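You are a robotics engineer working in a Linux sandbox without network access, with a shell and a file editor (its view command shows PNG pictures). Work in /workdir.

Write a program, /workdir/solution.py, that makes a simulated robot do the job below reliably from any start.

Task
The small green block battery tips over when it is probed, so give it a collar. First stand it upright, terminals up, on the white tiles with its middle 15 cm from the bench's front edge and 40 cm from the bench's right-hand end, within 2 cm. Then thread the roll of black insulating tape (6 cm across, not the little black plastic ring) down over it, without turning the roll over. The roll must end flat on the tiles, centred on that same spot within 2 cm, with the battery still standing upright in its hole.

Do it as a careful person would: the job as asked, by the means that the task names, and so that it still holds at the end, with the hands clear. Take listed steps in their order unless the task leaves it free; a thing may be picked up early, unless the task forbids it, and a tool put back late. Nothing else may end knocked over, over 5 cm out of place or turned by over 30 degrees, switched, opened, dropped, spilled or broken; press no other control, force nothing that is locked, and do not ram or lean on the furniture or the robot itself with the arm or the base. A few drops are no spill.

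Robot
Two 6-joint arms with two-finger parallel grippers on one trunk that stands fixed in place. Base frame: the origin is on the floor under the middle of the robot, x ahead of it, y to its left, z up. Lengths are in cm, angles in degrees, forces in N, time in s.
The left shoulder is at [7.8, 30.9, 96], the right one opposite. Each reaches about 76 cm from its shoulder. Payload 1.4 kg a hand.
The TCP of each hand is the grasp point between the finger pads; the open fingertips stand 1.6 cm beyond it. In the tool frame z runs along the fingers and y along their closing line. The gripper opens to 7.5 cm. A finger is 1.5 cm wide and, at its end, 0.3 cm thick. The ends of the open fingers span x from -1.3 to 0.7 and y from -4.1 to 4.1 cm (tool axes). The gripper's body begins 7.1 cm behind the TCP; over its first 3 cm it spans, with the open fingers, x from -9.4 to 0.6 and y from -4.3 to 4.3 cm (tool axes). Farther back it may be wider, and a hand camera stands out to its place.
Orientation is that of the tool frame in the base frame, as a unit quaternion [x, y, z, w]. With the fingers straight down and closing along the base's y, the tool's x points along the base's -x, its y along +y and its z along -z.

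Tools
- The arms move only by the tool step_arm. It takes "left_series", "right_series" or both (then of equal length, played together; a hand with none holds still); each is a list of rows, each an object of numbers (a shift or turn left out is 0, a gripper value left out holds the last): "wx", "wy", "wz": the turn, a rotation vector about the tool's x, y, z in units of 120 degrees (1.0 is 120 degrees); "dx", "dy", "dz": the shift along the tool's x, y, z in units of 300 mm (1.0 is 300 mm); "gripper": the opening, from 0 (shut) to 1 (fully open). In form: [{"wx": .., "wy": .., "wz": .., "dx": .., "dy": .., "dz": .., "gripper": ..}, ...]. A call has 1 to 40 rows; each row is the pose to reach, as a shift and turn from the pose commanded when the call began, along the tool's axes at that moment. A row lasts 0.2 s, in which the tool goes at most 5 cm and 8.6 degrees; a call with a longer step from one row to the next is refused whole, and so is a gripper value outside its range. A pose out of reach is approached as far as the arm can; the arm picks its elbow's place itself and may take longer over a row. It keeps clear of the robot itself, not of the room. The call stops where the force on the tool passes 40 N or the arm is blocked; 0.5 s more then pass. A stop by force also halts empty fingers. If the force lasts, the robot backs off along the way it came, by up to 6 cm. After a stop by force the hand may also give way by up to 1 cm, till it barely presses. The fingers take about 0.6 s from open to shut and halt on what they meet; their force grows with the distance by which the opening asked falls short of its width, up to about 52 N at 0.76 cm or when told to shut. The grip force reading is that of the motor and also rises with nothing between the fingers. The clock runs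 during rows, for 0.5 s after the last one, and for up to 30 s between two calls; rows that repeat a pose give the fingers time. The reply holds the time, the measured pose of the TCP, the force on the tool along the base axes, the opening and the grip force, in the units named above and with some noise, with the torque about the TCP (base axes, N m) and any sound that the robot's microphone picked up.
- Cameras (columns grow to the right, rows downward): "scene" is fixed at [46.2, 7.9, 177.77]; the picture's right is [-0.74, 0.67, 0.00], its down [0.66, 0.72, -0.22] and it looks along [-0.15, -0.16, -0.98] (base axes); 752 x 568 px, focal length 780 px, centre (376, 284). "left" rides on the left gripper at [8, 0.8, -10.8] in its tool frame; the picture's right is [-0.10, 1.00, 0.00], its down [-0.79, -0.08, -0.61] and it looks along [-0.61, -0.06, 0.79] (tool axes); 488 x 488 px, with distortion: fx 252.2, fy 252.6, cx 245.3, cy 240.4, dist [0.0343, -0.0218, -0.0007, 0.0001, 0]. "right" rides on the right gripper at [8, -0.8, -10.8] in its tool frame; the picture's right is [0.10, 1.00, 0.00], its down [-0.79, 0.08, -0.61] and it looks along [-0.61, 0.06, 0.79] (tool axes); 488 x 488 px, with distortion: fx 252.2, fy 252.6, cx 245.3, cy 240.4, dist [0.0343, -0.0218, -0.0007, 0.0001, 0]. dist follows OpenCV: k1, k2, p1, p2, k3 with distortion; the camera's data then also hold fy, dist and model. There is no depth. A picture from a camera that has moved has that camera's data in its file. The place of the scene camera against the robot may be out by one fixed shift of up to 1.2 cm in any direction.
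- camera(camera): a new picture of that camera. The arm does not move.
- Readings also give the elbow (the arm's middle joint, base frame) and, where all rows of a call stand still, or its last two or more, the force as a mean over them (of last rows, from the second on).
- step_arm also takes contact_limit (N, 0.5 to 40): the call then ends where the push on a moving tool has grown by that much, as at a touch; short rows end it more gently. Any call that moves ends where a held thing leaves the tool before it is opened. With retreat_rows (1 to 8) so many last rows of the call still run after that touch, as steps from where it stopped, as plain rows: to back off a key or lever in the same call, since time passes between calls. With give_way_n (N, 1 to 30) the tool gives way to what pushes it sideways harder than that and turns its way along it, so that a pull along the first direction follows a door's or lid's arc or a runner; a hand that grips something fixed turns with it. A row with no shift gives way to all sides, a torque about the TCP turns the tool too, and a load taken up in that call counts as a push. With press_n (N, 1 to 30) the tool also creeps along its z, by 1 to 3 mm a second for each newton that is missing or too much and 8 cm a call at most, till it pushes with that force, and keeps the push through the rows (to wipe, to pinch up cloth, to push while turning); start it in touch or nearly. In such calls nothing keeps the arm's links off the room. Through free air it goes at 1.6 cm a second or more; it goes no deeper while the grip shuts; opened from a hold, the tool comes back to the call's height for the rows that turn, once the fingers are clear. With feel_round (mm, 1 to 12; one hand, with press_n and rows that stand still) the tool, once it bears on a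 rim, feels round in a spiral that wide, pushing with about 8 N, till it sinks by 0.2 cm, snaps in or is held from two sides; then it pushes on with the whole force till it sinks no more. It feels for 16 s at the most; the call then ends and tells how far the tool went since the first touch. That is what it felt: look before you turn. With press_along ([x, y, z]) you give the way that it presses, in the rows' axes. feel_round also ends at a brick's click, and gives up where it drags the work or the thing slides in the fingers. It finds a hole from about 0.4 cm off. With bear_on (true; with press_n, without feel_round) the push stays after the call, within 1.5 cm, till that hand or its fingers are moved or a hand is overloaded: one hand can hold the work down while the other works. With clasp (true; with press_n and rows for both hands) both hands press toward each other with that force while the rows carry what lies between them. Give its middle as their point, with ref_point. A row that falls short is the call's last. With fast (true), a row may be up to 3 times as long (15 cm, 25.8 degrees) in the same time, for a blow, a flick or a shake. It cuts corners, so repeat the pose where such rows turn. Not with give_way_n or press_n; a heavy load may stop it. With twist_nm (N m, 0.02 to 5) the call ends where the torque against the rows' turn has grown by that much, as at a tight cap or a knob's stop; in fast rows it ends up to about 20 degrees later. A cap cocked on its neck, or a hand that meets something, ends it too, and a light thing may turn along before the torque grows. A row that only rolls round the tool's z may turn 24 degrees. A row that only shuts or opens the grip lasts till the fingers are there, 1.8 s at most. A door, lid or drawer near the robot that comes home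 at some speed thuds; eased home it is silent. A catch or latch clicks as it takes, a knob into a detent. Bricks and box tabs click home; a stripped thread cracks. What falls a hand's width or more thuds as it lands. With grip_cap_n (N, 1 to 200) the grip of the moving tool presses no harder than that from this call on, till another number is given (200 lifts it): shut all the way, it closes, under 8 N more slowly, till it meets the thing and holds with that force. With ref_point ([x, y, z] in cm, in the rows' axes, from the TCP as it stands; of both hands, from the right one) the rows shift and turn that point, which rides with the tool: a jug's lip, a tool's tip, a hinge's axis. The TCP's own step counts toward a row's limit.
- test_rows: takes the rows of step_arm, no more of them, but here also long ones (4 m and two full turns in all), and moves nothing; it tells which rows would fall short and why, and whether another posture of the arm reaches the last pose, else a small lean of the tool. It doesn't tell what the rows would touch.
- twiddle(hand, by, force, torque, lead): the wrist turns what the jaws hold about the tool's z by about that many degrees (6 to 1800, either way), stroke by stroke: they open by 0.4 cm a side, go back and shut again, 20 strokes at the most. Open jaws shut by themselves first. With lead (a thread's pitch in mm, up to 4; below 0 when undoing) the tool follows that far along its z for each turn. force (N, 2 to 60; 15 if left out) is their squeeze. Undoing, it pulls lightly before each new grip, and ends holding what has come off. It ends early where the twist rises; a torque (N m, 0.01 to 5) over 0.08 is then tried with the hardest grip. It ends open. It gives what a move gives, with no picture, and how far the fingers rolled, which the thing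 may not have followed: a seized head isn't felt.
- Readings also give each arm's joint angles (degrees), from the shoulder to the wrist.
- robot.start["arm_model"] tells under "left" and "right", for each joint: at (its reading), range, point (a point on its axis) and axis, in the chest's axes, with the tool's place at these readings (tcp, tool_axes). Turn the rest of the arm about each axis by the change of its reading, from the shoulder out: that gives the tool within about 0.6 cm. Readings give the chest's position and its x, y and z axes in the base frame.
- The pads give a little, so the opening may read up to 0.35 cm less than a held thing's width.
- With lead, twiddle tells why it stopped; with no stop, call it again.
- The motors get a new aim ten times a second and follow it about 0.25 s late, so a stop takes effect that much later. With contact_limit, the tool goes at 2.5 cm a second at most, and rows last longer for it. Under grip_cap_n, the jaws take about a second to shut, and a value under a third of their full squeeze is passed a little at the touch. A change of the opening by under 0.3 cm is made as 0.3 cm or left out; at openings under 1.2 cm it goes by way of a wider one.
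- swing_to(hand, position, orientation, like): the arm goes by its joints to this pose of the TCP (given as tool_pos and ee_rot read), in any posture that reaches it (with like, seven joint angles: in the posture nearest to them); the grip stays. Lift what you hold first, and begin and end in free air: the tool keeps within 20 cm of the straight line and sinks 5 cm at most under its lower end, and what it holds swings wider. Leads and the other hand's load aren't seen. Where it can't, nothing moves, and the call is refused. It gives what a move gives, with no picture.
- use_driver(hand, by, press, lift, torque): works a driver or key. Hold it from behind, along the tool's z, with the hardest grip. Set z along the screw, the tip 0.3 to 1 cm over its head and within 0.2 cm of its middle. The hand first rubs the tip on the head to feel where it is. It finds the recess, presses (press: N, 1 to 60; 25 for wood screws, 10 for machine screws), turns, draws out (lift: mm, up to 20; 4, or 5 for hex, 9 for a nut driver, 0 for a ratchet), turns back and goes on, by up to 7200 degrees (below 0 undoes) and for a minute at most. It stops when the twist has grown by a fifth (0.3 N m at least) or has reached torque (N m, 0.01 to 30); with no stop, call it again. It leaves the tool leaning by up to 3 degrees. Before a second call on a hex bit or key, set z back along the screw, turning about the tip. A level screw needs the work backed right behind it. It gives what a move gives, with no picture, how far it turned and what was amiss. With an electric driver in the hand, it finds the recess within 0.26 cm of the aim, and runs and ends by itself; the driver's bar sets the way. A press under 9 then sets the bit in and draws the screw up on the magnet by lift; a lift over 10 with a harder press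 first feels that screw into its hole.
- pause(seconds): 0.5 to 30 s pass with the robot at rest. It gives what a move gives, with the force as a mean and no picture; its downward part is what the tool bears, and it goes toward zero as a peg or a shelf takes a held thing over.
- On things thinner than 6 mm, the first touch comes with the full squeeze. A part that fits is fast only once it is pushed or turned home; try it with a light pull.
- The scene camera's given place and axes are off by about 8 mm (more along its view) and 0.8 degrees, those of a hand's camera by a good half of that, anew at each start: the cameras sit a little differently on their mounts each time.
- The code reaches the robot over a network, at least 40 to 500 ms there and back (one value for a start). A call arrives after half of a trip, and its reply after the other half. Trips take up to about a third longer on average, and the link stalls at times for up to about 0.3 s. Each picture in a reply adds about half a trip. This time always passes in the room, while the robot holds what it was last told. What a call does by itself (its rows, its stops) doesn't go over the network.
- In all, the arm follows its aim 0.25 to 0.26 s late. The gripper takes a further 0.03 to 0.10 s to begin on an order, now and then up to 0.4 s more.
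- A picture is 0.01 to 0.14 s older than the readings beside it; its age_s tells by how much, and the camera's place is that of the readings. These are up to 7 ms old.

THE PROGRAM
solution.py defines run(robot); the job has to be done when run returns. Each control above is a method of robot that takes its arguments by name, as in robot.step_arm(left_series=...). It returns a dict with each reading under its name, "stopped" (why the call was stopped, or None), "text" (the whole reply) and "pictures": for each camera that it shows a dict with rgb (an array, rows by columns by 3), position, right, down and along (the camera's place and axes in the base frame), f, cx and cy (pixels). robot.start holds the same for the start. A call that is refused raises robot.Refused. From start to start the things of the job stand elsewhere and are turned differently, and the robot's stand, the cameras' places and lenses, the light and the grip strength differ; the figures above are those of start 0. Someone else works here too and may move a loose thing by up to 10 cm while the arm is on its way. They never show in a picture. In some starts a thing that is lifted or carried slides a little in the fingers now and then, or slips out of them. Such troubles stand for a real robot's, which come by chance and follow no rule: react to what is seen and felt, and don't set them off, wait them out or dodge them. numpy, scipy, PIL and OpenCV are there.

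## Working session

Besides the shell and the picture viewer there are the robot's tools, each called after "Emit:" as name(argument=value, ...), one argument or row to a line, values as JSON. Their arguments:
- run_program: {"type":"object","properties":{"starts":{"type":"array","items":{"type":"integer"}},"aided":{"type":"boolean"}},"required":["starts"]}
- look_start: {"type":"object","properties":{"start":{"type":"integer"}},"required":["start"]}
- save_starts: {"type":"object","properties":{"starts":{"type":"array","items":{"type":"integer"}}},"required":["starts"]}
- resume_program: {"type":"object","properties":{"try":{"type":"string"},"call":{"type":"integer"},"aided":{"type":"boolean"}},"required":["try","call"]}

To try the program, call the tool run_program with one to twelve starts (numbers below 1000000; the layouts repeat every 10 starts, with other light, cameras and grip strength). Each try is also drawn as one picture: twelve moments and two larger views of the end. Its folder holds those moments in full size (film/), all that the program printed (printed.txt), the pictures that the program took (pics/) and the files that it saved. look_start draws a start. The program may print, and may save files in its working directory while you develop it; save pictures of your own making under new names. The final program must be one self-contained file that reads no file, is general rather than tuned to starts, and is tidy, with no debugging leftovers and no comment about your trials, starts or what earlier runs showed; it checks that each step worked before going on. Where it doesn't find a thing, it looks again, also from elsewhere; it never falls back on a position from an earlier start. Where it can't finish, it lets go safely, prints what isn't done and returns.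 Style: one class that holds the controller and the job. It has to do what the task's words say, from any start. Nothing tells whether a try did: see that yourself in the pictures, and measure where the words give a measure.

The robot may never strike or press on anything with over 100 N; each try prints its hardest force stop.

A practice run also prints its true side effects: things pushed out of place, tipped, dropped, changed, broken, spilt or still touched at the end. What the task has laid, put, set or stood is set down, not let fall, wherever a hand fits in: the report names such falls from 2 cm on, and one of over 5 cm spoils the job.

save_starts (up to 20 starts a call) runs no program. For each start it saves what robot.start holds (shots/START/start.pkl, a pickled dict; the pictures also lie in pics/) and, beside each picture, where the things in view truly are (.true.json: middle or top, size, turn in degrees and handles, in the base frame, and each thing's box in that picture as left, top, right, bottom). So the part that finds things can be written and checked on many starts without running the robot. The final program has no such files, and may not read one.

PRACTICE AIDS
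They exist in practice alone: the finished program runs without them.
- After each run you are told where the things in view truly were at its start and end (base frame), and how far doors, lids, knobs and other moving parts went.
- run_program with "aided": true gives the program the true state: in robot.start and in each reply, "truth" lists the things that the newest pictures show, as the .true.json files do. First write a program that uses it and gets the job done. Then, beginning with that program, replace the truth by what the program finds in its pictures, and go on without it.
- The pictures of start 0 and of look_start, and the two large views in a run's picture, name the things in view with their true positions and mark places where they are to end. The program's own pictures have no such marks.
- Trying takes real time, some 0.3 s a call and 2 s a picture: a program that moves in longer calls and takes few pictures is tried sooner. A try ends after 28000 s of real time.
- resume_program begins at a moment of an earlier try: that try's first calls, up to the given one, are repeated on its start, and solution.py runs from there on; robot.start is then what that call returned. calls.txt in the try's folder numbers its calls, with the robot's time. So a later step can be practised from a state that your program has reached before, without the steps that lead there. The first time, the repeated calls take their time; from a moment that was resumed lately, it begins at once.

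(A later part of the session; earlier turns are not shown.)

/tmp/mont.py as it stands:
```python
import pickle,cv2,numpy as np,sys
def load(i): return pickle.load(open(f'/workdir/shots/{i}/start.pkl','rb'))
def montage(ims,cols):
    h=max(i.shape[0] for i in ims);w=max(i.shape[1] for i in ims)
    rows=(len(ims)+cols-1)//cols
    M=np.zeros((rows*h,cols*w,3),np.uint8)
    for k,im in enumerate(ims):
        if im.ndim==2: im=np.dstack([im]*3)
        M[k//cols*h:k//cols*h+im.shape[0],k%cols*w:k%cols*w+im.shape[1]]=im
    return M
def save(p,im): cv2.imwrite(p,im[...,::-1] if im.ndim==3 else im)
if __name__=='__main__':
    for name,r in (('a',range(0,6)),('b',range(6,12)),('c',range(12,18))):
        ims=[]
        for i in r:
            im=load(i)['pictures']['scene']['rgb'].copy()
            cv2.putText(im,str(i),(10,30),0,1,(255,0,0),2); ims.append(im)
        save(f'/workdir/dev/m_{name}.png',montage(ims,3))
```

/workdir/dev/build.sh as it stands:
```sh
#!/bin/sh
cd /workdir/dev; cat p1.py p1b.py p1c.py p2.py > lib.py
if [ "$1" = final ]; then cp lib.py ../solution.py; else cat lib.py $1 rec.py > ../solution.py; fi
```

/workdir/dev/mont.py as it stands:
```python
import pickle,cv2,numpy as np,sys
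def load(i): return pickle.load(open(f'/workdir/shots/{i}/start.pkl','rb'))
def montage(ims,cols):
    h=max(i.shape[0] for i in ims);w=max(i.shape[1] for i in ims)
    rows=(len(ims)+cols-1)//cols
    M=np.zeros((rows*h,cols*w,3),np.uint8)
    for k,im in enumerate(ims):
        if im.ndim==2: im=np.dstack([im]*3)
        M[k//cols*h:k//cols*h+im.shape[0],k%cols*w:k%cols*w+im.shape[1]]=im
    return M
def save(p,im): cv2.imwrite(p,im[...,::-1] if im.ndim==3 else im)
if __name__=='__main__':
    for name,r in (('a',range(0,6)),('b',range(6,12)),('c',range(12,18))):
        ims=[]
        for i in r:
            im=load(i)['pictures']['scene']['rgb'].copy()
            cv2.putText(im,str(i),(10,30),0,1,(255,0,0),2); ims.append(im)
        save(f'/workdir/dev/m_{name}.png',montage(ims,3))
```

```bash
cd /workdir; for s in 711 714; do echo $s; awk '{printf "%s:%s:%s ", $1,$2,substr($4,1,4)}' runs/023_start$s/calls.txt; echo; ls runs/023_start$s/pics | grep png | tr '\n' ' '; echo; done; cat dev/strip.py; python3 - <<'E'
from PIL import Image, ImageDraw
import glob
for s in (711,714):
    fs=sorted(glob.glob(f'runs/023_start{s}/pics/*_*t.png'))[13:]
    fs=fs[:24]
    im=Image.new('RGB',(320*6,230*4))
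    for i,f in enumerate(fs):
        a=Image.open(f).convert('RGB').crop((40,0,460,302)).resize((320,230)); ImageDraw.Draw(a).text((5,5),f.split('/')[-1],fill=(255,0,0)); im.paste(a,(320*(i%6),230*(i//6)))
    im.save(f'dev/m_{s}.png')
E
```

```text
711
1:1.9:swin 2:3.9:paus 3:4.1:came 4:6.2:swin 5:8.1:paus 6:8.3:came 7:9.7:swin 8:11.6:paus 9:11.8:came 10:13.6:swin 11:15.5:paus 12:15.7:came 13:36.4:swin 14:38.3:paus 15:39.7:swin 16:41.7:paus 17:41.9:came 18:43.6:step 19:46.8:step 20:47.0:came 21:50.3:step 22:50.5:came 23:53.2:step 24:56.0:step 25:56.2:came 26:66.0:step 27:66.2:came 28:69.1:step 29:71.6:step 30:73.8:step 31:74.0:came 32:77.3:step 33:77.5:came 34:79.8:step 35:84.6:step 36:86.0:step 37:86.2:came 38:94.6:swin 39:96.5:paus 40:96.8:came 41:98.4:step 42:103.6:step 43:105.5:step 44:105.8:came 45:108.5:step 46:108.8:came 47:111.1:step 48:114.0:step 49:114.2:came 50:119.1:step 51:121.0:step 52:123.6:step 53:124.9:step 54:125.2:came 55:131.6:swin 56:133.5:paus 57:135.1:swin 58:137.0:paus 59:137.2:came 60:138.9:step 61:143.7:step 62:143.9:came 63:147.0:step 64:147.2:came 65:149.4:step 66:152.3:step 67:152.6:came 68:157.7:step 69:157.9:came 70:160.9:step 71:163.6:step 72:165.5:step 73:165.8:came 74:169.2:step 75:169.4:came 76:171.8:step 77:174.3:step 78:176.6:step 79:176.8:came 80:179.8:step 81:180.1:came 82:183.3:step 83:183.5:came 84:187.2:step 85:187.4:came 86:191.1:step 87:193.3:step 88:193.5:came 89:196.5:step 90:196.7:came 91:200.7:step 92:203.2:step 93:205.4:step 94:207.5:step 95:207.8:came 96:211.8:step 97:212.0:came 98:214.3:step 99:214.5:came 100:216.8:step 101:221.0:step 102:222.1:step 103:222.3:came 104:223.0:came 105:225.0:swin 106:226.9:paus 
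000_left.png 000_right.png 000_scene.png 003_left.png 007_right.png 011_right.png 014_right.png 021_left.png 025_left.png 027_left.png 031_left.png 034_left.png 039_left.png 042_left.png 047_left.png 051_left.png 056_left.png 058_left.png 062_left.png 068_left.png 074_right.png 078_right.png 081_right.png 084_right.png 087_right.png 091_right.png 094_right.png 098_right.png 101_right.png 103_right.png 105_right.png 109_right.png 111_right.png 117_right.png 119_right.png 122_right.png 126_right.png 127_right.png 
714
1:2.3:swin 2:4.2:paus 3:4.5:came 4:6.4:swin 5:8.4:paus 6:8.6:came 7:10.2:swin 8:12.2:paus 9:12.4:came 10:14.4:swin 11:16.3:paus 12:16.6:came 13:39.5:swin 14:41.4:paus 15:42.8:swin 16:44.8:paus 17:45.0:came 18:46.8:step 19:50.0:step 20:50.2:came 21:53.7:step 22:53.9:came 23:56.5:step 24:59.5:step 25:59.7:came 26:69.1:step 27:69.3:came 28:72.0:step 29:72.2:came 30:75.1:step 31:75.4:came 32:78.2:step 33:82.3:step 34:83.8:step 35:84.1:came 36:94.9:swin 37:96.8:paus 38:98.3:swin 39:100.3:paus 40:100.5:came 41:102.2:step 42:105.8:step 43:106.1:came 44:109.5:step 45:109.8:came 46:112.2:step 47:115.2:step 48:115.5:came 49:120.6:step 50:123.0:step 51:126.2:step 52:127.6:step 53:127.8:came 54:135.1:swin 55:137.1:paus 56:137.3:came 57:139.1:step 58:142.5:step 59:142.8:came 60:145.7:step 61:146.0:came 62:148.3:step 63:151.1:step 64:151.3:came 65:152.7:came 66:157.2:step 67:157.5:came 68:159.9:step 69:164.4:step 70:165.5:step 71:165.8:came 72:172.0:swin 73:173.9:paus 74:174.2:came 75:175.9:step 76:179.5:step 77:179.8:came 78:182.8:step 79:183.1:came 80:185.3:step 81:188.2:step 82:188.5:came 83:194.4:step 84:194.6:came 85:197.6:step 86:200.1:step 87:201.9:step 88:202.2:came 89:205.7:step 90:208.1:step 91:208.4:came 92:211.4:step 93:211.6:came 94:215.0:step 95:215.3:came 96:218.4:step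 97:218.6:came 98:221.6:step 99:221.8:came 100:226.0:step 101:226.3:came 102:228.6:step 103:233.0:step 104:234.2:step 105:234.4:came 106:235.1:came 107:237.3:swin 108:239.2:paus 
000_left.png 000_right.png 000_scene.png 003_left.png 007_right.png 011_right.png 014_right.png 021_left.png 025_left.png 027_left.png 031_left.png 034_left.png 036_left.png 039_left.png 044_left.png 051_right.png 055_right.png 057_right.png 061_right.png 068_right.png 072_right.png 076_right.png 078_right.png 082_right.png 083_right.png 085_right.png 090_right.png 094_right.png 097_right.png 100_right.png 103_right.png 106_right.png 110_right.png 114_right.png 116_right.png 118_right.png 121_right.png 123_right.png 125_right.png 130_right.png 131_right.png 
# strip.py RUN calls... : the pictures of these calls
import pickle,sys
from mont import *
L=pickle.load(open(f'/workdir/runs/{sys.argv[1]}/log.pkl','rb'));ims=[]
for i in map(int,sys.argv[2:]):
    im=list(L[i][2]['pictures'].values())[0]['rgb'][0:330,79:409].copy();cv2.putText(im,str(i),(5,25),0,.8,(255,0,255),2);ims.append(im)
save('m_a.png',montage(ims,5))
```

View /workdir/dev/m_711.png

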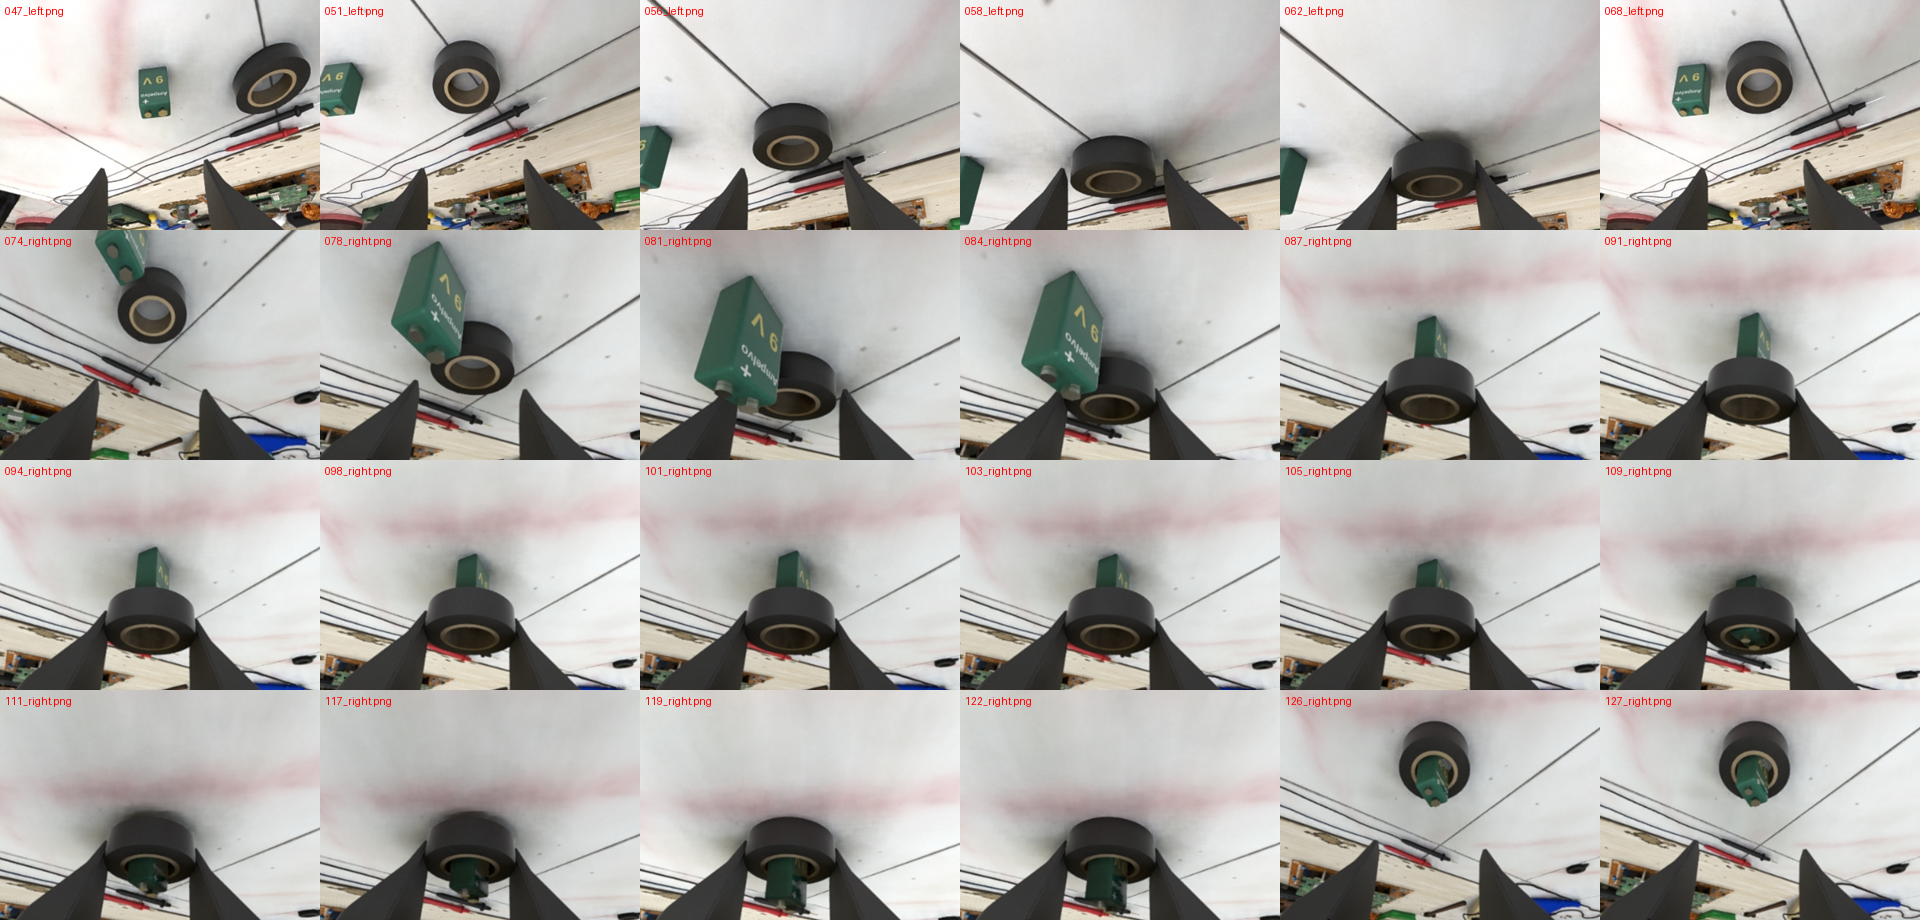

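View /workdir/dev/m_714.png

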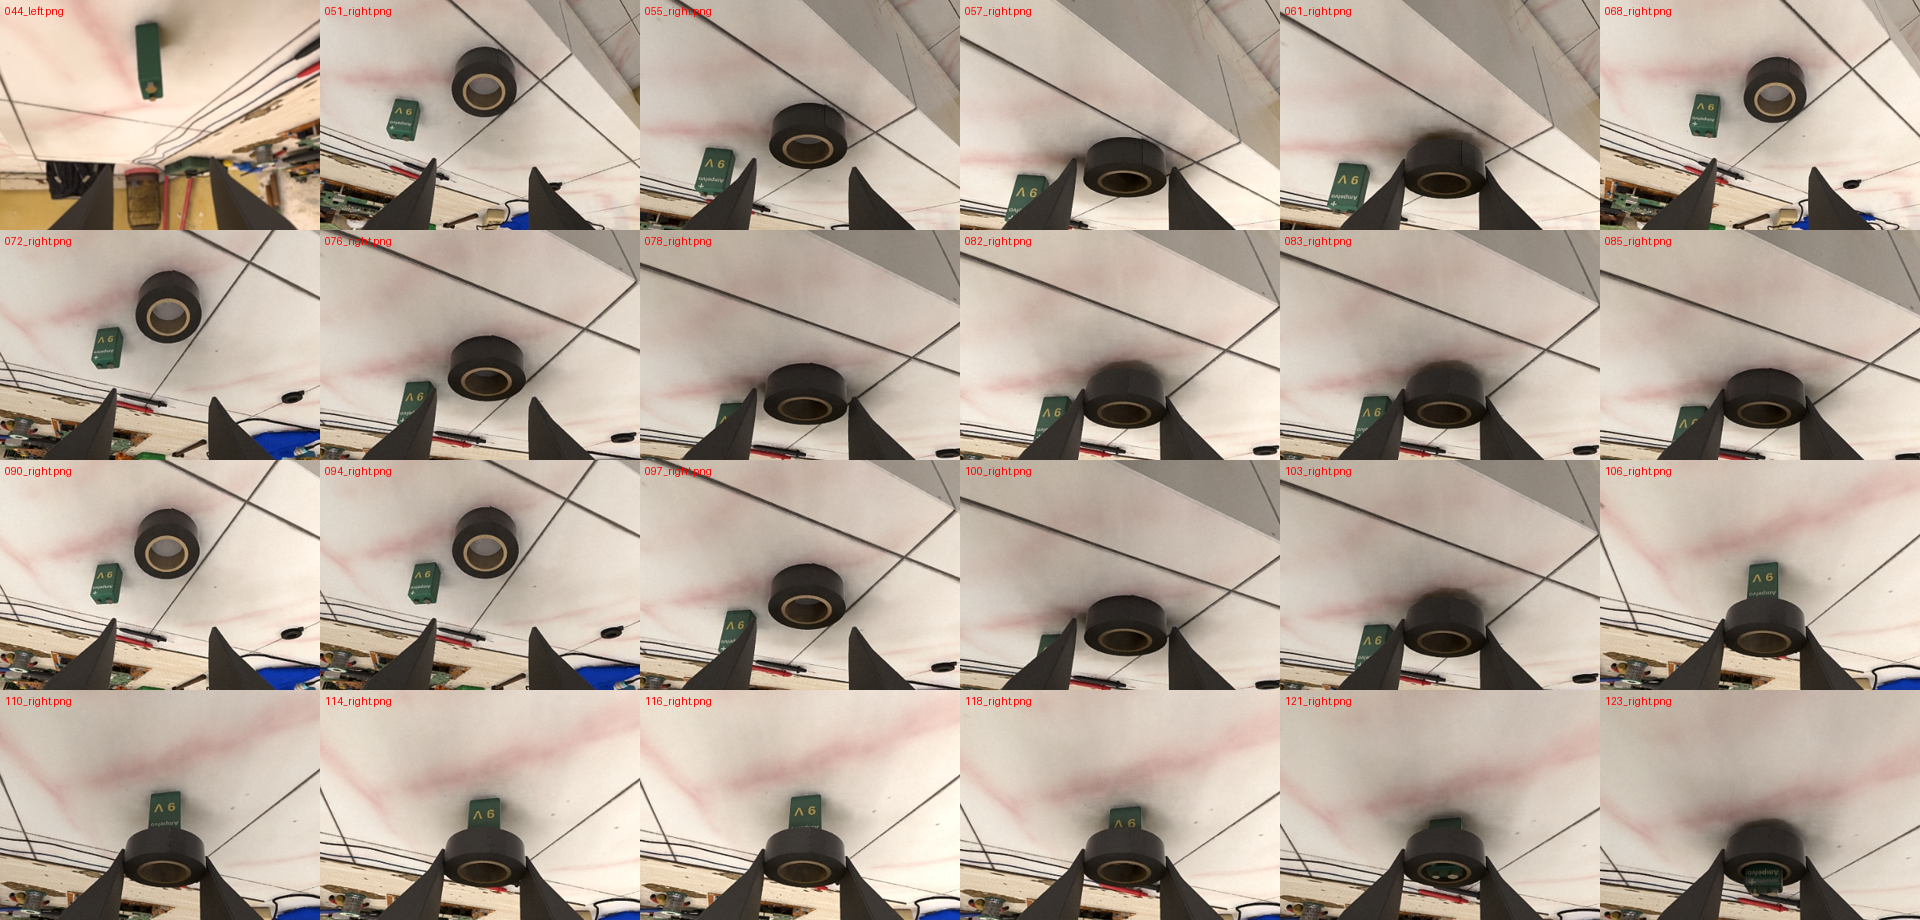

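```bash
cd /workdir; cp solution.py dev/bak/final_023.py; cat > solution.py <<'E'
def run(robot):
    r = robot.camera(camera="scene")
    print([(t["centre"], t["yaw"], t["tilt"]) for t in r.get("truth", []) if t["name"] in ("insulating tape", "green block battery")])
    print({k: robot.start.get(k) for k in ("stopped", "left_tool_pos", "right_tool_pos", "left_finger_gap", "right_finger_gap", "sound")})
    print([l for l in robot.start["text"].split("\n") if not l.startswith(("left", "right", "chest"))])
E
python3 - <<'E'
import pickle,glob,numpy as np
for f in sorted(glob.glob('runs/011_*/log.pkl')):
    L=pickle.load(open(f,'rb'))
    k=[i for i,(n,a,r) in enumerate(L) if n=='step_arm' and [x.get('gripper') for x in (a.get('left_series') or a.get('right_series'))]==[1.0]*6]
    if not k: continue
    snd=[l for i in range(k[0],k[0]+3) for l in L[i][2]['text'].split('\n') if not l.startswith(('left','right','chest','time'))]
    for n,a,r in L[k[0]:]:
        T={t['name']:t for t in r.get('truth',[])}
        if n=='camera' and 'insulating tape' in T and 'green block battery' in T:
            a,b=T['insulating tape'],T['green block battery']
            print(f[5:17],'dist',np.hypot(*(np.subtract(a['centre'],b['centre'])[:2])).round(1),'tilt',a['tilt'],'bat tilt',b['tilt'],snd);break
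E
```

```text
011_start310 dist 2.3 tilt 90 bat tilt 0 []
011_start311 dist 7.7 tilt 180 bat tilt 0 []
011_start312 dist 8.9 tilt 180 bat tilt 0 []
011_start313 dist 2.7 tilt 90 bat tilt 0 []
011_start314 dist 11.3 tilt 180 bat tilt 0 []
011_start315 dist 2.8 tilt 90 bat tilt 0 []
011_start316 dist 10.5 tilt 180 bat tilt 0 []
011_start318 dist 10.6 tilt 180 bat tilt 0 []
```

Emit:
resume_program(
  try="023_start711",
  call=50,
  aided=true,
)

```text
start 711: the program ran to its end; ended at 120 s after 1 calls; force stops 0; side effects: none; picture: runs/024_start711/film.png
truly, at the start (base frame, cm): green block battery middle [43.3, 22.8, 82.0], turned -79.0 degrees; insulating tape middle [56.6, 4.9, 80.5], turned 99.0 degrees; black plastic ring middle [51.6, 29.6, 80.0], turned -90.0 degrees; black test probe middle [63.3, 5.1, 80.2], turned 91.0 degrees; red test probe middle [66.9, 3.6, 80.2], turned 87.0 degrees
truly, at the end (base frame, cm): green block battery middle [49.8, -3.9, 82.0], turned -120.0 degrees; insulating tape middle [53.6, 0.7, 80.5], turned 100.0 degrees; black test probe middle [63.3, 5.1, 80.2], turned 91.0 degrees; red test probe middle [66.9, 3.6, 80.2], turned 87.0 degrees; black test lead middle [63.8, -25.8, 79.9]; black plastic ring middle [51.6, 29.6, 80.0], turned -90.0 degrees; blue test lead middle [66.5, -26.3, 79.9]; green main board middle [90.0, -2.0, 83.4], turned -93.0 degrees; orange power board middle [90.5, -1.1, 81.2], turned -92.0 degrees; solder spool middle [87.1, -19.6, 82.2], turned -65.0 degrees; multimeter range dial middle [76.3, -35.3, 83.8], turned to 0.0 degrees (shut -120.0, open 80.0)
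truly, parts that move: multimeter range dial turns from -120 (shut) to 80 (open) degrees: 0 at the start, 0 to 0 on the way, 0 at the end; multimeter zero knob turns from -90 (shut) to 90 (open) degrees: -60 at the start, -60 to -60 on the way, -60 at the end
[([49.8, -3.9, 82.0], -120.0, 0), ([53.6, 0.7, 80.5], 100.0, 0)]
{'stopped': 'stopped in row 13 (left hand): the held thing left the tool; the commanded pose is now the measured one', 'left_tool_pos': [52.28, 0.03, 88.52], 'right_tool_pos': [27.88, -36.14, 99.56], 'left_finger_gap': 2.97, 'right_finger_gap': 7.5, 'sound': None}
['time_s: 119.1', 'stopped in row 13 (left hand): the held thing left the tool; the commanded pose is now the measured one']
```

Emit:
resume_program(
  try="023_start714",
  call=49,
  aided=true,
)

```text
start 714: the program ran to its end; ended at 121 s after 1 calls; force stops 0; side effects: none; picture: runs/025_start714/film.png
truly, at the start (base frame, cm): green block battery middle [51.9, 15.5, 82.0], turned -53.0 degrees; insulating tape middle [46.6, -4.1, 80.5], turned -75.0 degrees; black test probe middle [68.3, 0.1, 80.2], turned 91.0 degrees
truly, at the end (base frame, cm): green block battery middle [54.8, -9.1, 82.0], turned -60.0 degrees; tiled bench top [83.8, 25.5, 79.6], turned -90.0 degrees; insulating tape middle [49.0, -4.3, 80.5], turned -74.0 degrees; black test probe middle [68.3, 0.1, 80.2], turned 91.0 degrees; red test probe middle [71.9, -1.4, 80.2], turned 87.0 degrees; black plastic ring middle [56.6, 22.6, 80.0], turned -90.0 degrees; black test lead middle [68.8, -30.8, 79.9]; blue test lead middle [71.5, -31.3, 79.9]
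[([54.8, -9.1, 82.0], -60.0, 0), ([49.0, -4.3, 80.5], -74.0, 0)]
{'stopped': 'stopped in row 16 (right hand): the held thing left the tool; the commanded pose is now the measured one', 'left_tool_pos': [27.98, 35.82, 100.08], 'right_tool_pos': [48.48, -5.76, 85.67], 'left_finger_gap': 7.5, 'right_finger_gap': 3.47, 'sound': None}
['time_s: 120.6', 'stopped in row 16 (right hand): the held thing left the tool; the commanded pose is now the measured one']
```

```bash
cd /workdir/dev; ./build.sh final; md5sum ../solution.py; for f in p1 p1b p1c p2; do cp $f.py bak/${f}_023.py; done
```

```text
459fb45fd37f7c9937ad4f2401b799e5  ../solution.py
```

Emit:
run_program(
  starts=[820,821,822,823,824,825,826,827,828,829],
)

```text
start 820: the program ran to its end; ended at 237 s after 105 calls; force stops 0; side effects: none; picture: runs/026_start820/film.png
truly, at the start (base frame, cm): green block battery middle [45.4, 1.9, 82.0], turned 59.0 degrees; tiled bench top [83.8, 35.5, 79.6], turned -90.0 degrees; insulating tape middle [43.2, -19.6, 80.5], turned -95.0 degrees; black plastic ring middle [56.6, 7.4, 80.0], turned -90.0 degrees; black test lead middle [68.8, -20.8, 79.9]; black test probe middle [68.3, 10.1, 80.2], turned 91.0 degrees; blue test lead middle [71.5, -21.3, 79.9]
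truly, at the end (base frame, cm): green block battery middle [54.6, 0.9, 82.0], turned 60.0 degrees; tiled bench top [83.8, 35.5, 79.6], turned -90.0 degrees; insulating tape middle [54.7, 0.9, 80.5], turned -126.0 degrees
truly, parts that move: multimeter range dial turns from -120 (shut) to 80 (open) degrees: 0 at the start, 0 to 0 on the way, 0 at the end; multimeter zero knob turns from -90 (shut) to 90 (open) degrees: -60 at the start, -60 to -60 on the way, -60 at the end
Setback: the roll of tape has slipped out of the fingers.
Done: the battery stands on its spot, with the roll flat around it.
Not sure: the roll fell on the way, and may have turned over.

start 821: the program ran to its end; ended at 174 s after 90 calls; force stops 0; side effects: none; picture: runs/026_start821/film.png
truly, at the start (base frame, cm): green block battery middle [43.3, 22.8, 82.0], turned -79.0 degrees; insulating tape middle [56.6, 4.9, 80.5], turned 99.0 degrees; black plastic ring middle [51.6, 29.6, 80.0], turned -90.0 degrees; black test probe middle [63.3, 5.1, 80.2], turned 91.0 degrees
truly, at the end (base frame, cm): green block battery middle [49.7, -4.2, 82.0], turned -120.0 degrees; tiled bench top [78.8, 30.5, 79.6], turned -90.0 degrees; insulating tape middle [49.6, -4.2, 80.5], turned 103.0 degrees; black plastic ring middle [51.6, 29.6, 80.0], turned -90.0 degrees; black test lead middle [63.8, -25.8, 79.9]; blue test lead middle [66.5, -26.3, 79.9]
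truly, parts that move: multimeter zero knob turns from -90 (shut) to 90 (open) degrees: -60 at the start, -60 to -60 on the way, -60 at the end; multimeter range dial turns from -120 (shut) to 80 (open) degrees: 0 at the start, 0 to 0 on the way, 0 at the end
Setback: the roll of tape is no longer as it was.
Done: the battery stands on its spot, with the roll flat around it.

start 822: the program ran to its end; ended at 127 s after 68 calls; force stops 0; side effects: none; picture: runs/026_start822/film.png
truly, at the start (base frame, cm): green block battery middle [40.5, 6.6, 82.0], turned -177.0 degrees; insulating tape middle [34.3, -8.2, 80.5], turned -59.0 degrees; black plastic ring middle [40.4, 12.0, 80.0], turned -90.0 degrees; black test probe middle [58.3, 0.1, 80.2], turned 91.0 degrees; black test lead middle [58.8, -30.8, 79.9]; red test probe middle [61.9, -1.4, 80.2], turned 87.0 degrees; blue test lead middle [61.5, -31.3, 79.9]
truly, at the end (base frame, cm): green block battery middle [44.7, -9.3, 82.0], turned 179.0 degrees; tiled bench top [73.8, 25.5, 79.6], turned -90.0 degrees; insulating tape middle [44.8, -9.3, 80.5], turned -59.0 degrees; black plastic ring middle [40.4, 12.0, 80.0], turned -90.0 degrees; black test lead middle [58.8, -30.8, 79.9]; blue test lead middle [61.5, -31.3, 79.9]; soldering iron cord middle [62.3, 45.3, 80.5]; blue rag middle [67.9, 43.0, 81.0], its own corners [[71.0, 49.2, 79.7], [79.5, 37.4, 81.7], [69.2, 40.5, 83.4], [57.6, 53.6, 80.0]], 27% lying open
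truly, parts that move: multimeter range dial turns from -120 (shut) to 80 (open) degrees: 0 at the start, 0 to 0 on the way, 0 at the end; multimeter zero knob turns from -90 (shut) to 90 (open) degrees: -60 at the start, -60 to -60 on the way, -60 at the end
Done: the battery stands on its spot, with the roll flat around it.

start 823: the program ran to its end; ended at 157 s after 82 calls; force stops 0; side effects: none; picture: runs/026_start823/film.png
truly, at the start (base frame, cm): green block battery middle [42.6, 25.2, 82.0], turned -49.0 degrees; insulating tape middle [53.0, -13.5, 80.5], turned 96.0 degrees; black plastic ring middle [49.8, 22.0, 80.0], turned -90.0 degrees
truly, at the end (base frame, cm): green block battery middle [54.5, 1.0, 82.0], turned -46.0 degrees; tiled bench top [83.8, 35.5, 79.6], turned -90.0 degrees; insulating tape middle [54.5, 0.8, 80.5], turned 97.0 degrees; black plastic ring middle [49.8, 22.0, 80.0], turned -90.0 degrees
truly, parts that move: multimeter range dial turns from -120 (shut) to 80 (open) degrees: 0 at the start, 0 to 0 on the way, 0 at the end; multimeter zero knob turns from -90 (shut) to 90 (open) degrees: -60 at the start, -60 to -60 on the way, -60 at the end; desoldering pump plunger slides from 0 (shut) to 85 (open) mm: -0 at the start, -0 to -0 on the way, -0 at the end
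Setback: the roll of tape is no longer as it was.
Done: the battery stands on its spot, with the roll flat around it.

start 824: the program ran to its end; ended at 152 s after 80 calls; force stops 0; side effects: none; picture: runs/026_start824/film.png
truly, at the start (base frame, cm): green block battery middle [51.9, 15.5, 82.0], turned -53.0 degrees; tiled bench top [83.8, 25.5, 79.6], turned -90.0 degrees; insulating tape middle [46.6, -4.1, 80.5], turned -75.0 degrees
truly, at the end (base frame, cm): green block battery middle [54.9, -8.9, 82.0], turned -60.0 degrees; tiled bench top [83.8, 25.5, 79.6], turned -90.0 degrees; insulating tape middle [54.9, -8.9, 80.5], turned -75.0 degrees; black plastic ring middle [56.6, 22.6, 80.0], turned -90.0 degrees
truly, parts that move: multimeter range dial turns from -120 (shut) to 80 (open) degrees: 0 at the start, 0 to 0 on the way, 0 at the end
Done: the battery stands on its spot, with the roll flat around it.

start 825: the program ran to its end; ended at 179 s after 86 calls; force stops 0; side effects: none; picture: runs/026_start825/film.png
truly, at the start (base frame, cm): green block battery middle [51.4, 10.5, 82.0], turned -84.0 degrees; insulating tape middle [45.2, 6.8, 80.5], turned 72.0 degrees; black plastic ring middle [51.6, 30.3, 80.0], turned -90.0 degrees; black test probe middle [63.3, 0.1, 80.2], turned 91.0 degrees; red test probe middle [66.9, -1.4, 80.2], turned 87.0 degrees; black test lead middle [63.8, -30.8, 79.9]
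truly, at the end (base frame, cm): green block battery middle [49.7, -9.1, 82.0], turned -135.0 degrees; tiled bench top [78.8, 25.5, 79.6], turned -90.0 degrees; insulating tape middle [49.7, -9.2, 80.5], turned 75.0 degrees; black test lead middle [63.8, -30.8, 79.9]; blue test lead middle [66.5, -31.3, 79.9]
truly, parts that move: multimeter range dial turns from -120 (shut) to 80 (open) degrees: 0 at the start, 0 to 0 on the way, 0 at the end; multimeter zero knob turns from -90 (shut) to 90 (open) degrees: -60 at the start, -60 to -60 on the way, -60 at the end
Setback: the roll of tape is no longer as it was.
Done: the battery stands on its spot, with the roll flat around it.

start 826: the program ran to its end; ended at 189 s after 91 calls; force stops 0; side effects: none; picture: runs/026_start826/film.png
truly, at the start (base frame, cm): green block battery middle [45.4, 27.3, 82.0], turned -86.0 degrees; insulating tape middle [41.7, 9.0, 80.5], turned 104.0 degrees; black plastic ring middle [51.6, 31.7, 80.0], turned -90.0 degrees; black test probe middle [63.3, 5.1, 80.2], turned 91.0 degrees
truly, at the end (base frame, cm): green block battery middle [49.4, -4.1, 82.0], turned -105.0 degrees; tiled bench top [78.8, 30.5, 79.6], turned -90.0 degrees; insulating tape middle [49.4, -4.3, 80.5], turned 105.0 degrees; black plastic ring middle [51.6, 31.7, 80.0], turned -90.0 degrees; black test lead middle [63.8, -25.8, 79.9]; blue test lead middle [66.5, -26.3, 79.9]
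truly, parts that move: multimeter range dial turns from -120 (shut) to 80 (open) degrees: 0 at the start, 0 to 0 on the way, 0 at the end; multimeter zero knob turns from -90 (shut) to 90 (open) degrees: -60 at the start, -60 to -60 on the way, -60 at the end
Setback: the roll of tape slid in the fingers as it was lifted.
Done: the battery stands on its spot, with the roll flat around it.

start 827: the program ran to its end; ended at 142 s after 76 calls; force stops 0; side effects: none; picture: runs/026_start827/film.png
truly, at the start (base frame, cm): green block battery middle [56.0, 4.5, 82.0], turned 17.0 degrees; tiled bench top [78.8, 35.5, 79.6], turned -90.0 degrees; insulating tape middle [54.6, -11.6, 80.5], turned 153.0 degrees; black plastic ring middle [51.6, 16.0, 80.0], turned -90.0 degrees; black test lead middle [63.8, -20.8, 79.9]; blue test lead middle [66.5, -21.3, 79.9]; black test probe middle [63.3, 10.1, 80.2], turned 91.0 degrees; red test probe middle [66.9, 8.6, 80.2], turned 87.0 degrees
truly, at the end (base frame, cm): green block battery middle [49.7, 0.7, 82.0], turned 33.0 degrees; insulating tape middle [49.7, 0.7, 80.5], turned 153.0 degrees; black plastic ring middle [51.6, 16.0, 80.0], turned -90.0 degrees; black test lead middle [63.8, -20.8, 79.9]
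truly, parts that move: multimeter range dial turns from -120 (shut) to 80 (open) degrees: 0 at the start, 0 to 0 on the way, 0 at the end; multimeter zero knob turns from -90 (shut) to 90 (open) degrees: -60 at the start, -60 to -60 on the way, -60 at the end; multimeter needle turns from -3 (shut) to 96 (open) degrees: -0 at the start, -0 to -0 on the way, -0 at the end; desoldering pump plunger slides from 0 (shut) to 85 (open) mm: -0 at the start, -0 to -0 on the way, -0 at the end
Done: the battery stands on its spot, with the roll flat around it.

start 828: the program ran to its end; ended at 144 s after 67 calls; force stops 0; side effects: none; picture: runs/026_start828/film.png
truly, at the start (base frame, cm): green block battery middle [32.9, 2.8, 82.0], turned -7.0 degrees; tiled bench top [73.8, 30.5, 79.6], turned -90.0 degrees; insulating tape middle [39.6, -11.1, 80.5], turned 120.0 degrees; black plastic ring middle [51.4, 17.0, 80.0], turned -90.0 degrees; black test lead middle [58.8, -25.8, 79.9]; blue test lead middle [61.5, -26.3, 79.9]; black test probe middle [58.3, 5.1, 80.2], turned 91.0 degrees; red test probe middle [61.9, 3.6, 80.2], turned 87.0 degrees
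truly, at the end (base frame, cm): green block battery middle [44.8, -4.3, 82.0], turned -15.0 degrees; tiled bench top [73.8, 30.5, 79.6], turned -90.0 degrees; insulating tape middle [44.8, -4.4, 80.5], turned 120.0 degrees; black plastic ring middle [51.4, 17.0, 80.0], turned -90.0 degrees; black test lead middle [58.8, -25.8, 79.9]; blue test lead middle [61.5, -26.3, 79.9]; soldering iron cord middle [62.3, 50.3, 80.5]
truly, parts that move: multimeter range dial turns from -120 (shut) to 80 (open) degrees: 0 at the start, 0 to 0 on the way, 0 at the end; multimeter zero knob turns from -90 (shut) to 90 (open) degrees: -60 at the start, -60 to -60 on the way, -60 at the end
Done: the battery stands on its spot, with the roll flat around it.

start 829: the program ran to its end; ended at 126 s after 67 calls; force stops 0; side effects: none; picture: runs/026_start829/film.png
truly, at the start (base frame, cm): green block battery middle [45.2, 32.5, 82.0], turned 127.0 degrees; tiled bench top [78.8, 35.5, 79.6], turned -90.0 degrees; insulating tape middle [44.2, 9.0, 80.5], turned 102.0 degrees; black plastic ring middle [51.6, 36.5, 80.0], turned -90.0 degrees; black test probe middle [63.3, 10.1, 80.2], turned 91.0 degrees
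truly, at the end (base frame, cm): green block battery middle [49.6, 1.0, 82.0], turned 135.0 degrees; tiled bench top [78.8, 35.5, 79.6], turned -90.0 degrees; insulating tape middle [49.6, 0.9, 80.5], turned 102.0 degrees; black plastic ring middle [51.6, 36.5, 80.0], turned -90.0 degrees; black test lead middle [63.8, -20.8, 79.9]
truly, parts that move: multimeter range dial turns from -120 (shut) to 80 (open) degrees: 0 at the start, 0 to 0 on the way, 0 at the end; multimeter zero knob turns from -90 (shut) to 90 (open) degrees: -60 at the start, -60 to -60 on the way, -60 at the end
Done: the battery stands on its spot, with the roll flat around it.
```

```bash
cd /workdir/dev; grep -n "\.last\b\|\.fall\b" p*.py | grep -v "^p[12][a-z]*_"; sed -n 76,146p p1.py
```

```text
p2.py:54:        if self.roll.fall > 2.5:
p2.py:230:        if thing is self.battery and thing.last is not None:    # it may have fallen any way
p2.py:231:            return np.vstack([posts, [*thing.last[:2], self.bench.height + 4.9, 5.0]])
p2.py:419:            lookouts = LOOKOUTS if thing.last is None else sorted(
p2.py:420:                LOOKOUTS + [(name, thing.last[:2]) for name in HANDS],
p2.py:421:                key=lambda lookout: apart(np.array(lookout[1]), thing.last)
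p2.py:422:                + 0.1 * apart(self.hands[lookout[0]].arm.points[0], thing.last))
p2.py:452:        thing.last, thing.pose = thing.pose[:3, 3], None
p2.py:555:            thing.last, thing.fall = hand.pose[:3, 3], max(thing.fall, self.height(thing, hand.pose @ hand.load))


def nudged(pose, change):
    """The pose turned about its origin by change[:3] and shifted by change[3:]."""
    return make_pose(turn(change[:3]) @ pose[:3, :3], pose[:3, 3] + change[3:])


def pivoted(pose, pivot, change):
    """The pose turned about a pivot by change[:3] and shifted by change[3:]."""
    return shifted(make_pose(turn(change[:3]), change[3:]) @ shifted(pose, -pivot), pivot)


def difference(start, end):
    return np.r_[turn_between(start, end), end[:3, 3] - start[:3, 3]]


def in_steps(start, goals, length, degrees):
    """Poses along straight lines through the goals, no farther apart than this."""
    poses = []
    for goal in goals:
        change = difference(start, goal)
        count = 1 + int(max(np.linalg.norm(change[3:]) / length, np.degrees(np.linalg.norm(change[:3])) / degrees))
        poses += [nudged(start, change * step / count) for step in range(1, count + 1)]
        start = goal
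    return poses


def apart(one, other):
    """The level distance between two places."""
    return np.linalg.norm(one[:2] - other[:2])


def placed(pose, points):
    return points @ pose[:3, :3].T + pose[:3, 3]


def yawed(degrees):
    return turn(UP * np.radians(degrees))


def bearing(vector):
    return np.degrees(np.arctan2(vector[1], vector[0]))


def tilt(axis):
    return np.degrees(np.arccos(np.clip(axis[2], -1, 1)))


def tool_pose(place, heading, lean):
    """Fingers closing level, pointing down and leaning towards the heading."""
    axes = yawed(heading) @ turn([0, -np.radians(lean), 0]) @ np.diag([-1.0, 1.0, -1.0])
    return make_pose(axes, place)


def spread(degrees, lengths):
    """Standard deviations of a pose as a six-vector, from angles and lengths."""
    return np.r_[np.radians(np.broadcast_to(degrees, 3)), np.broadcast_to(lengths, 3)]


def circle(radius, height, count=48):
    angles = np.linspace(0, 2 * np.pi, count, endpoint=False)
    return np.c_[radius * np.cos(angles), radius * np.sin(angles), np.full(count, height)]


def rounded_box(half, rounding):
    octant = np.array([d for d in itertools.product((0, 1, 2), repeat=3) if max(d) == 2], float)
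    corner = half - rounding + rounding * octant / np.linalg.norm(octant, axis=1)[:, None]
    return np.vstack([corner * signs for signs in itertools.product((-1, 1), repeat=3)])


# ---------------------------------------------------------------- pictures
```

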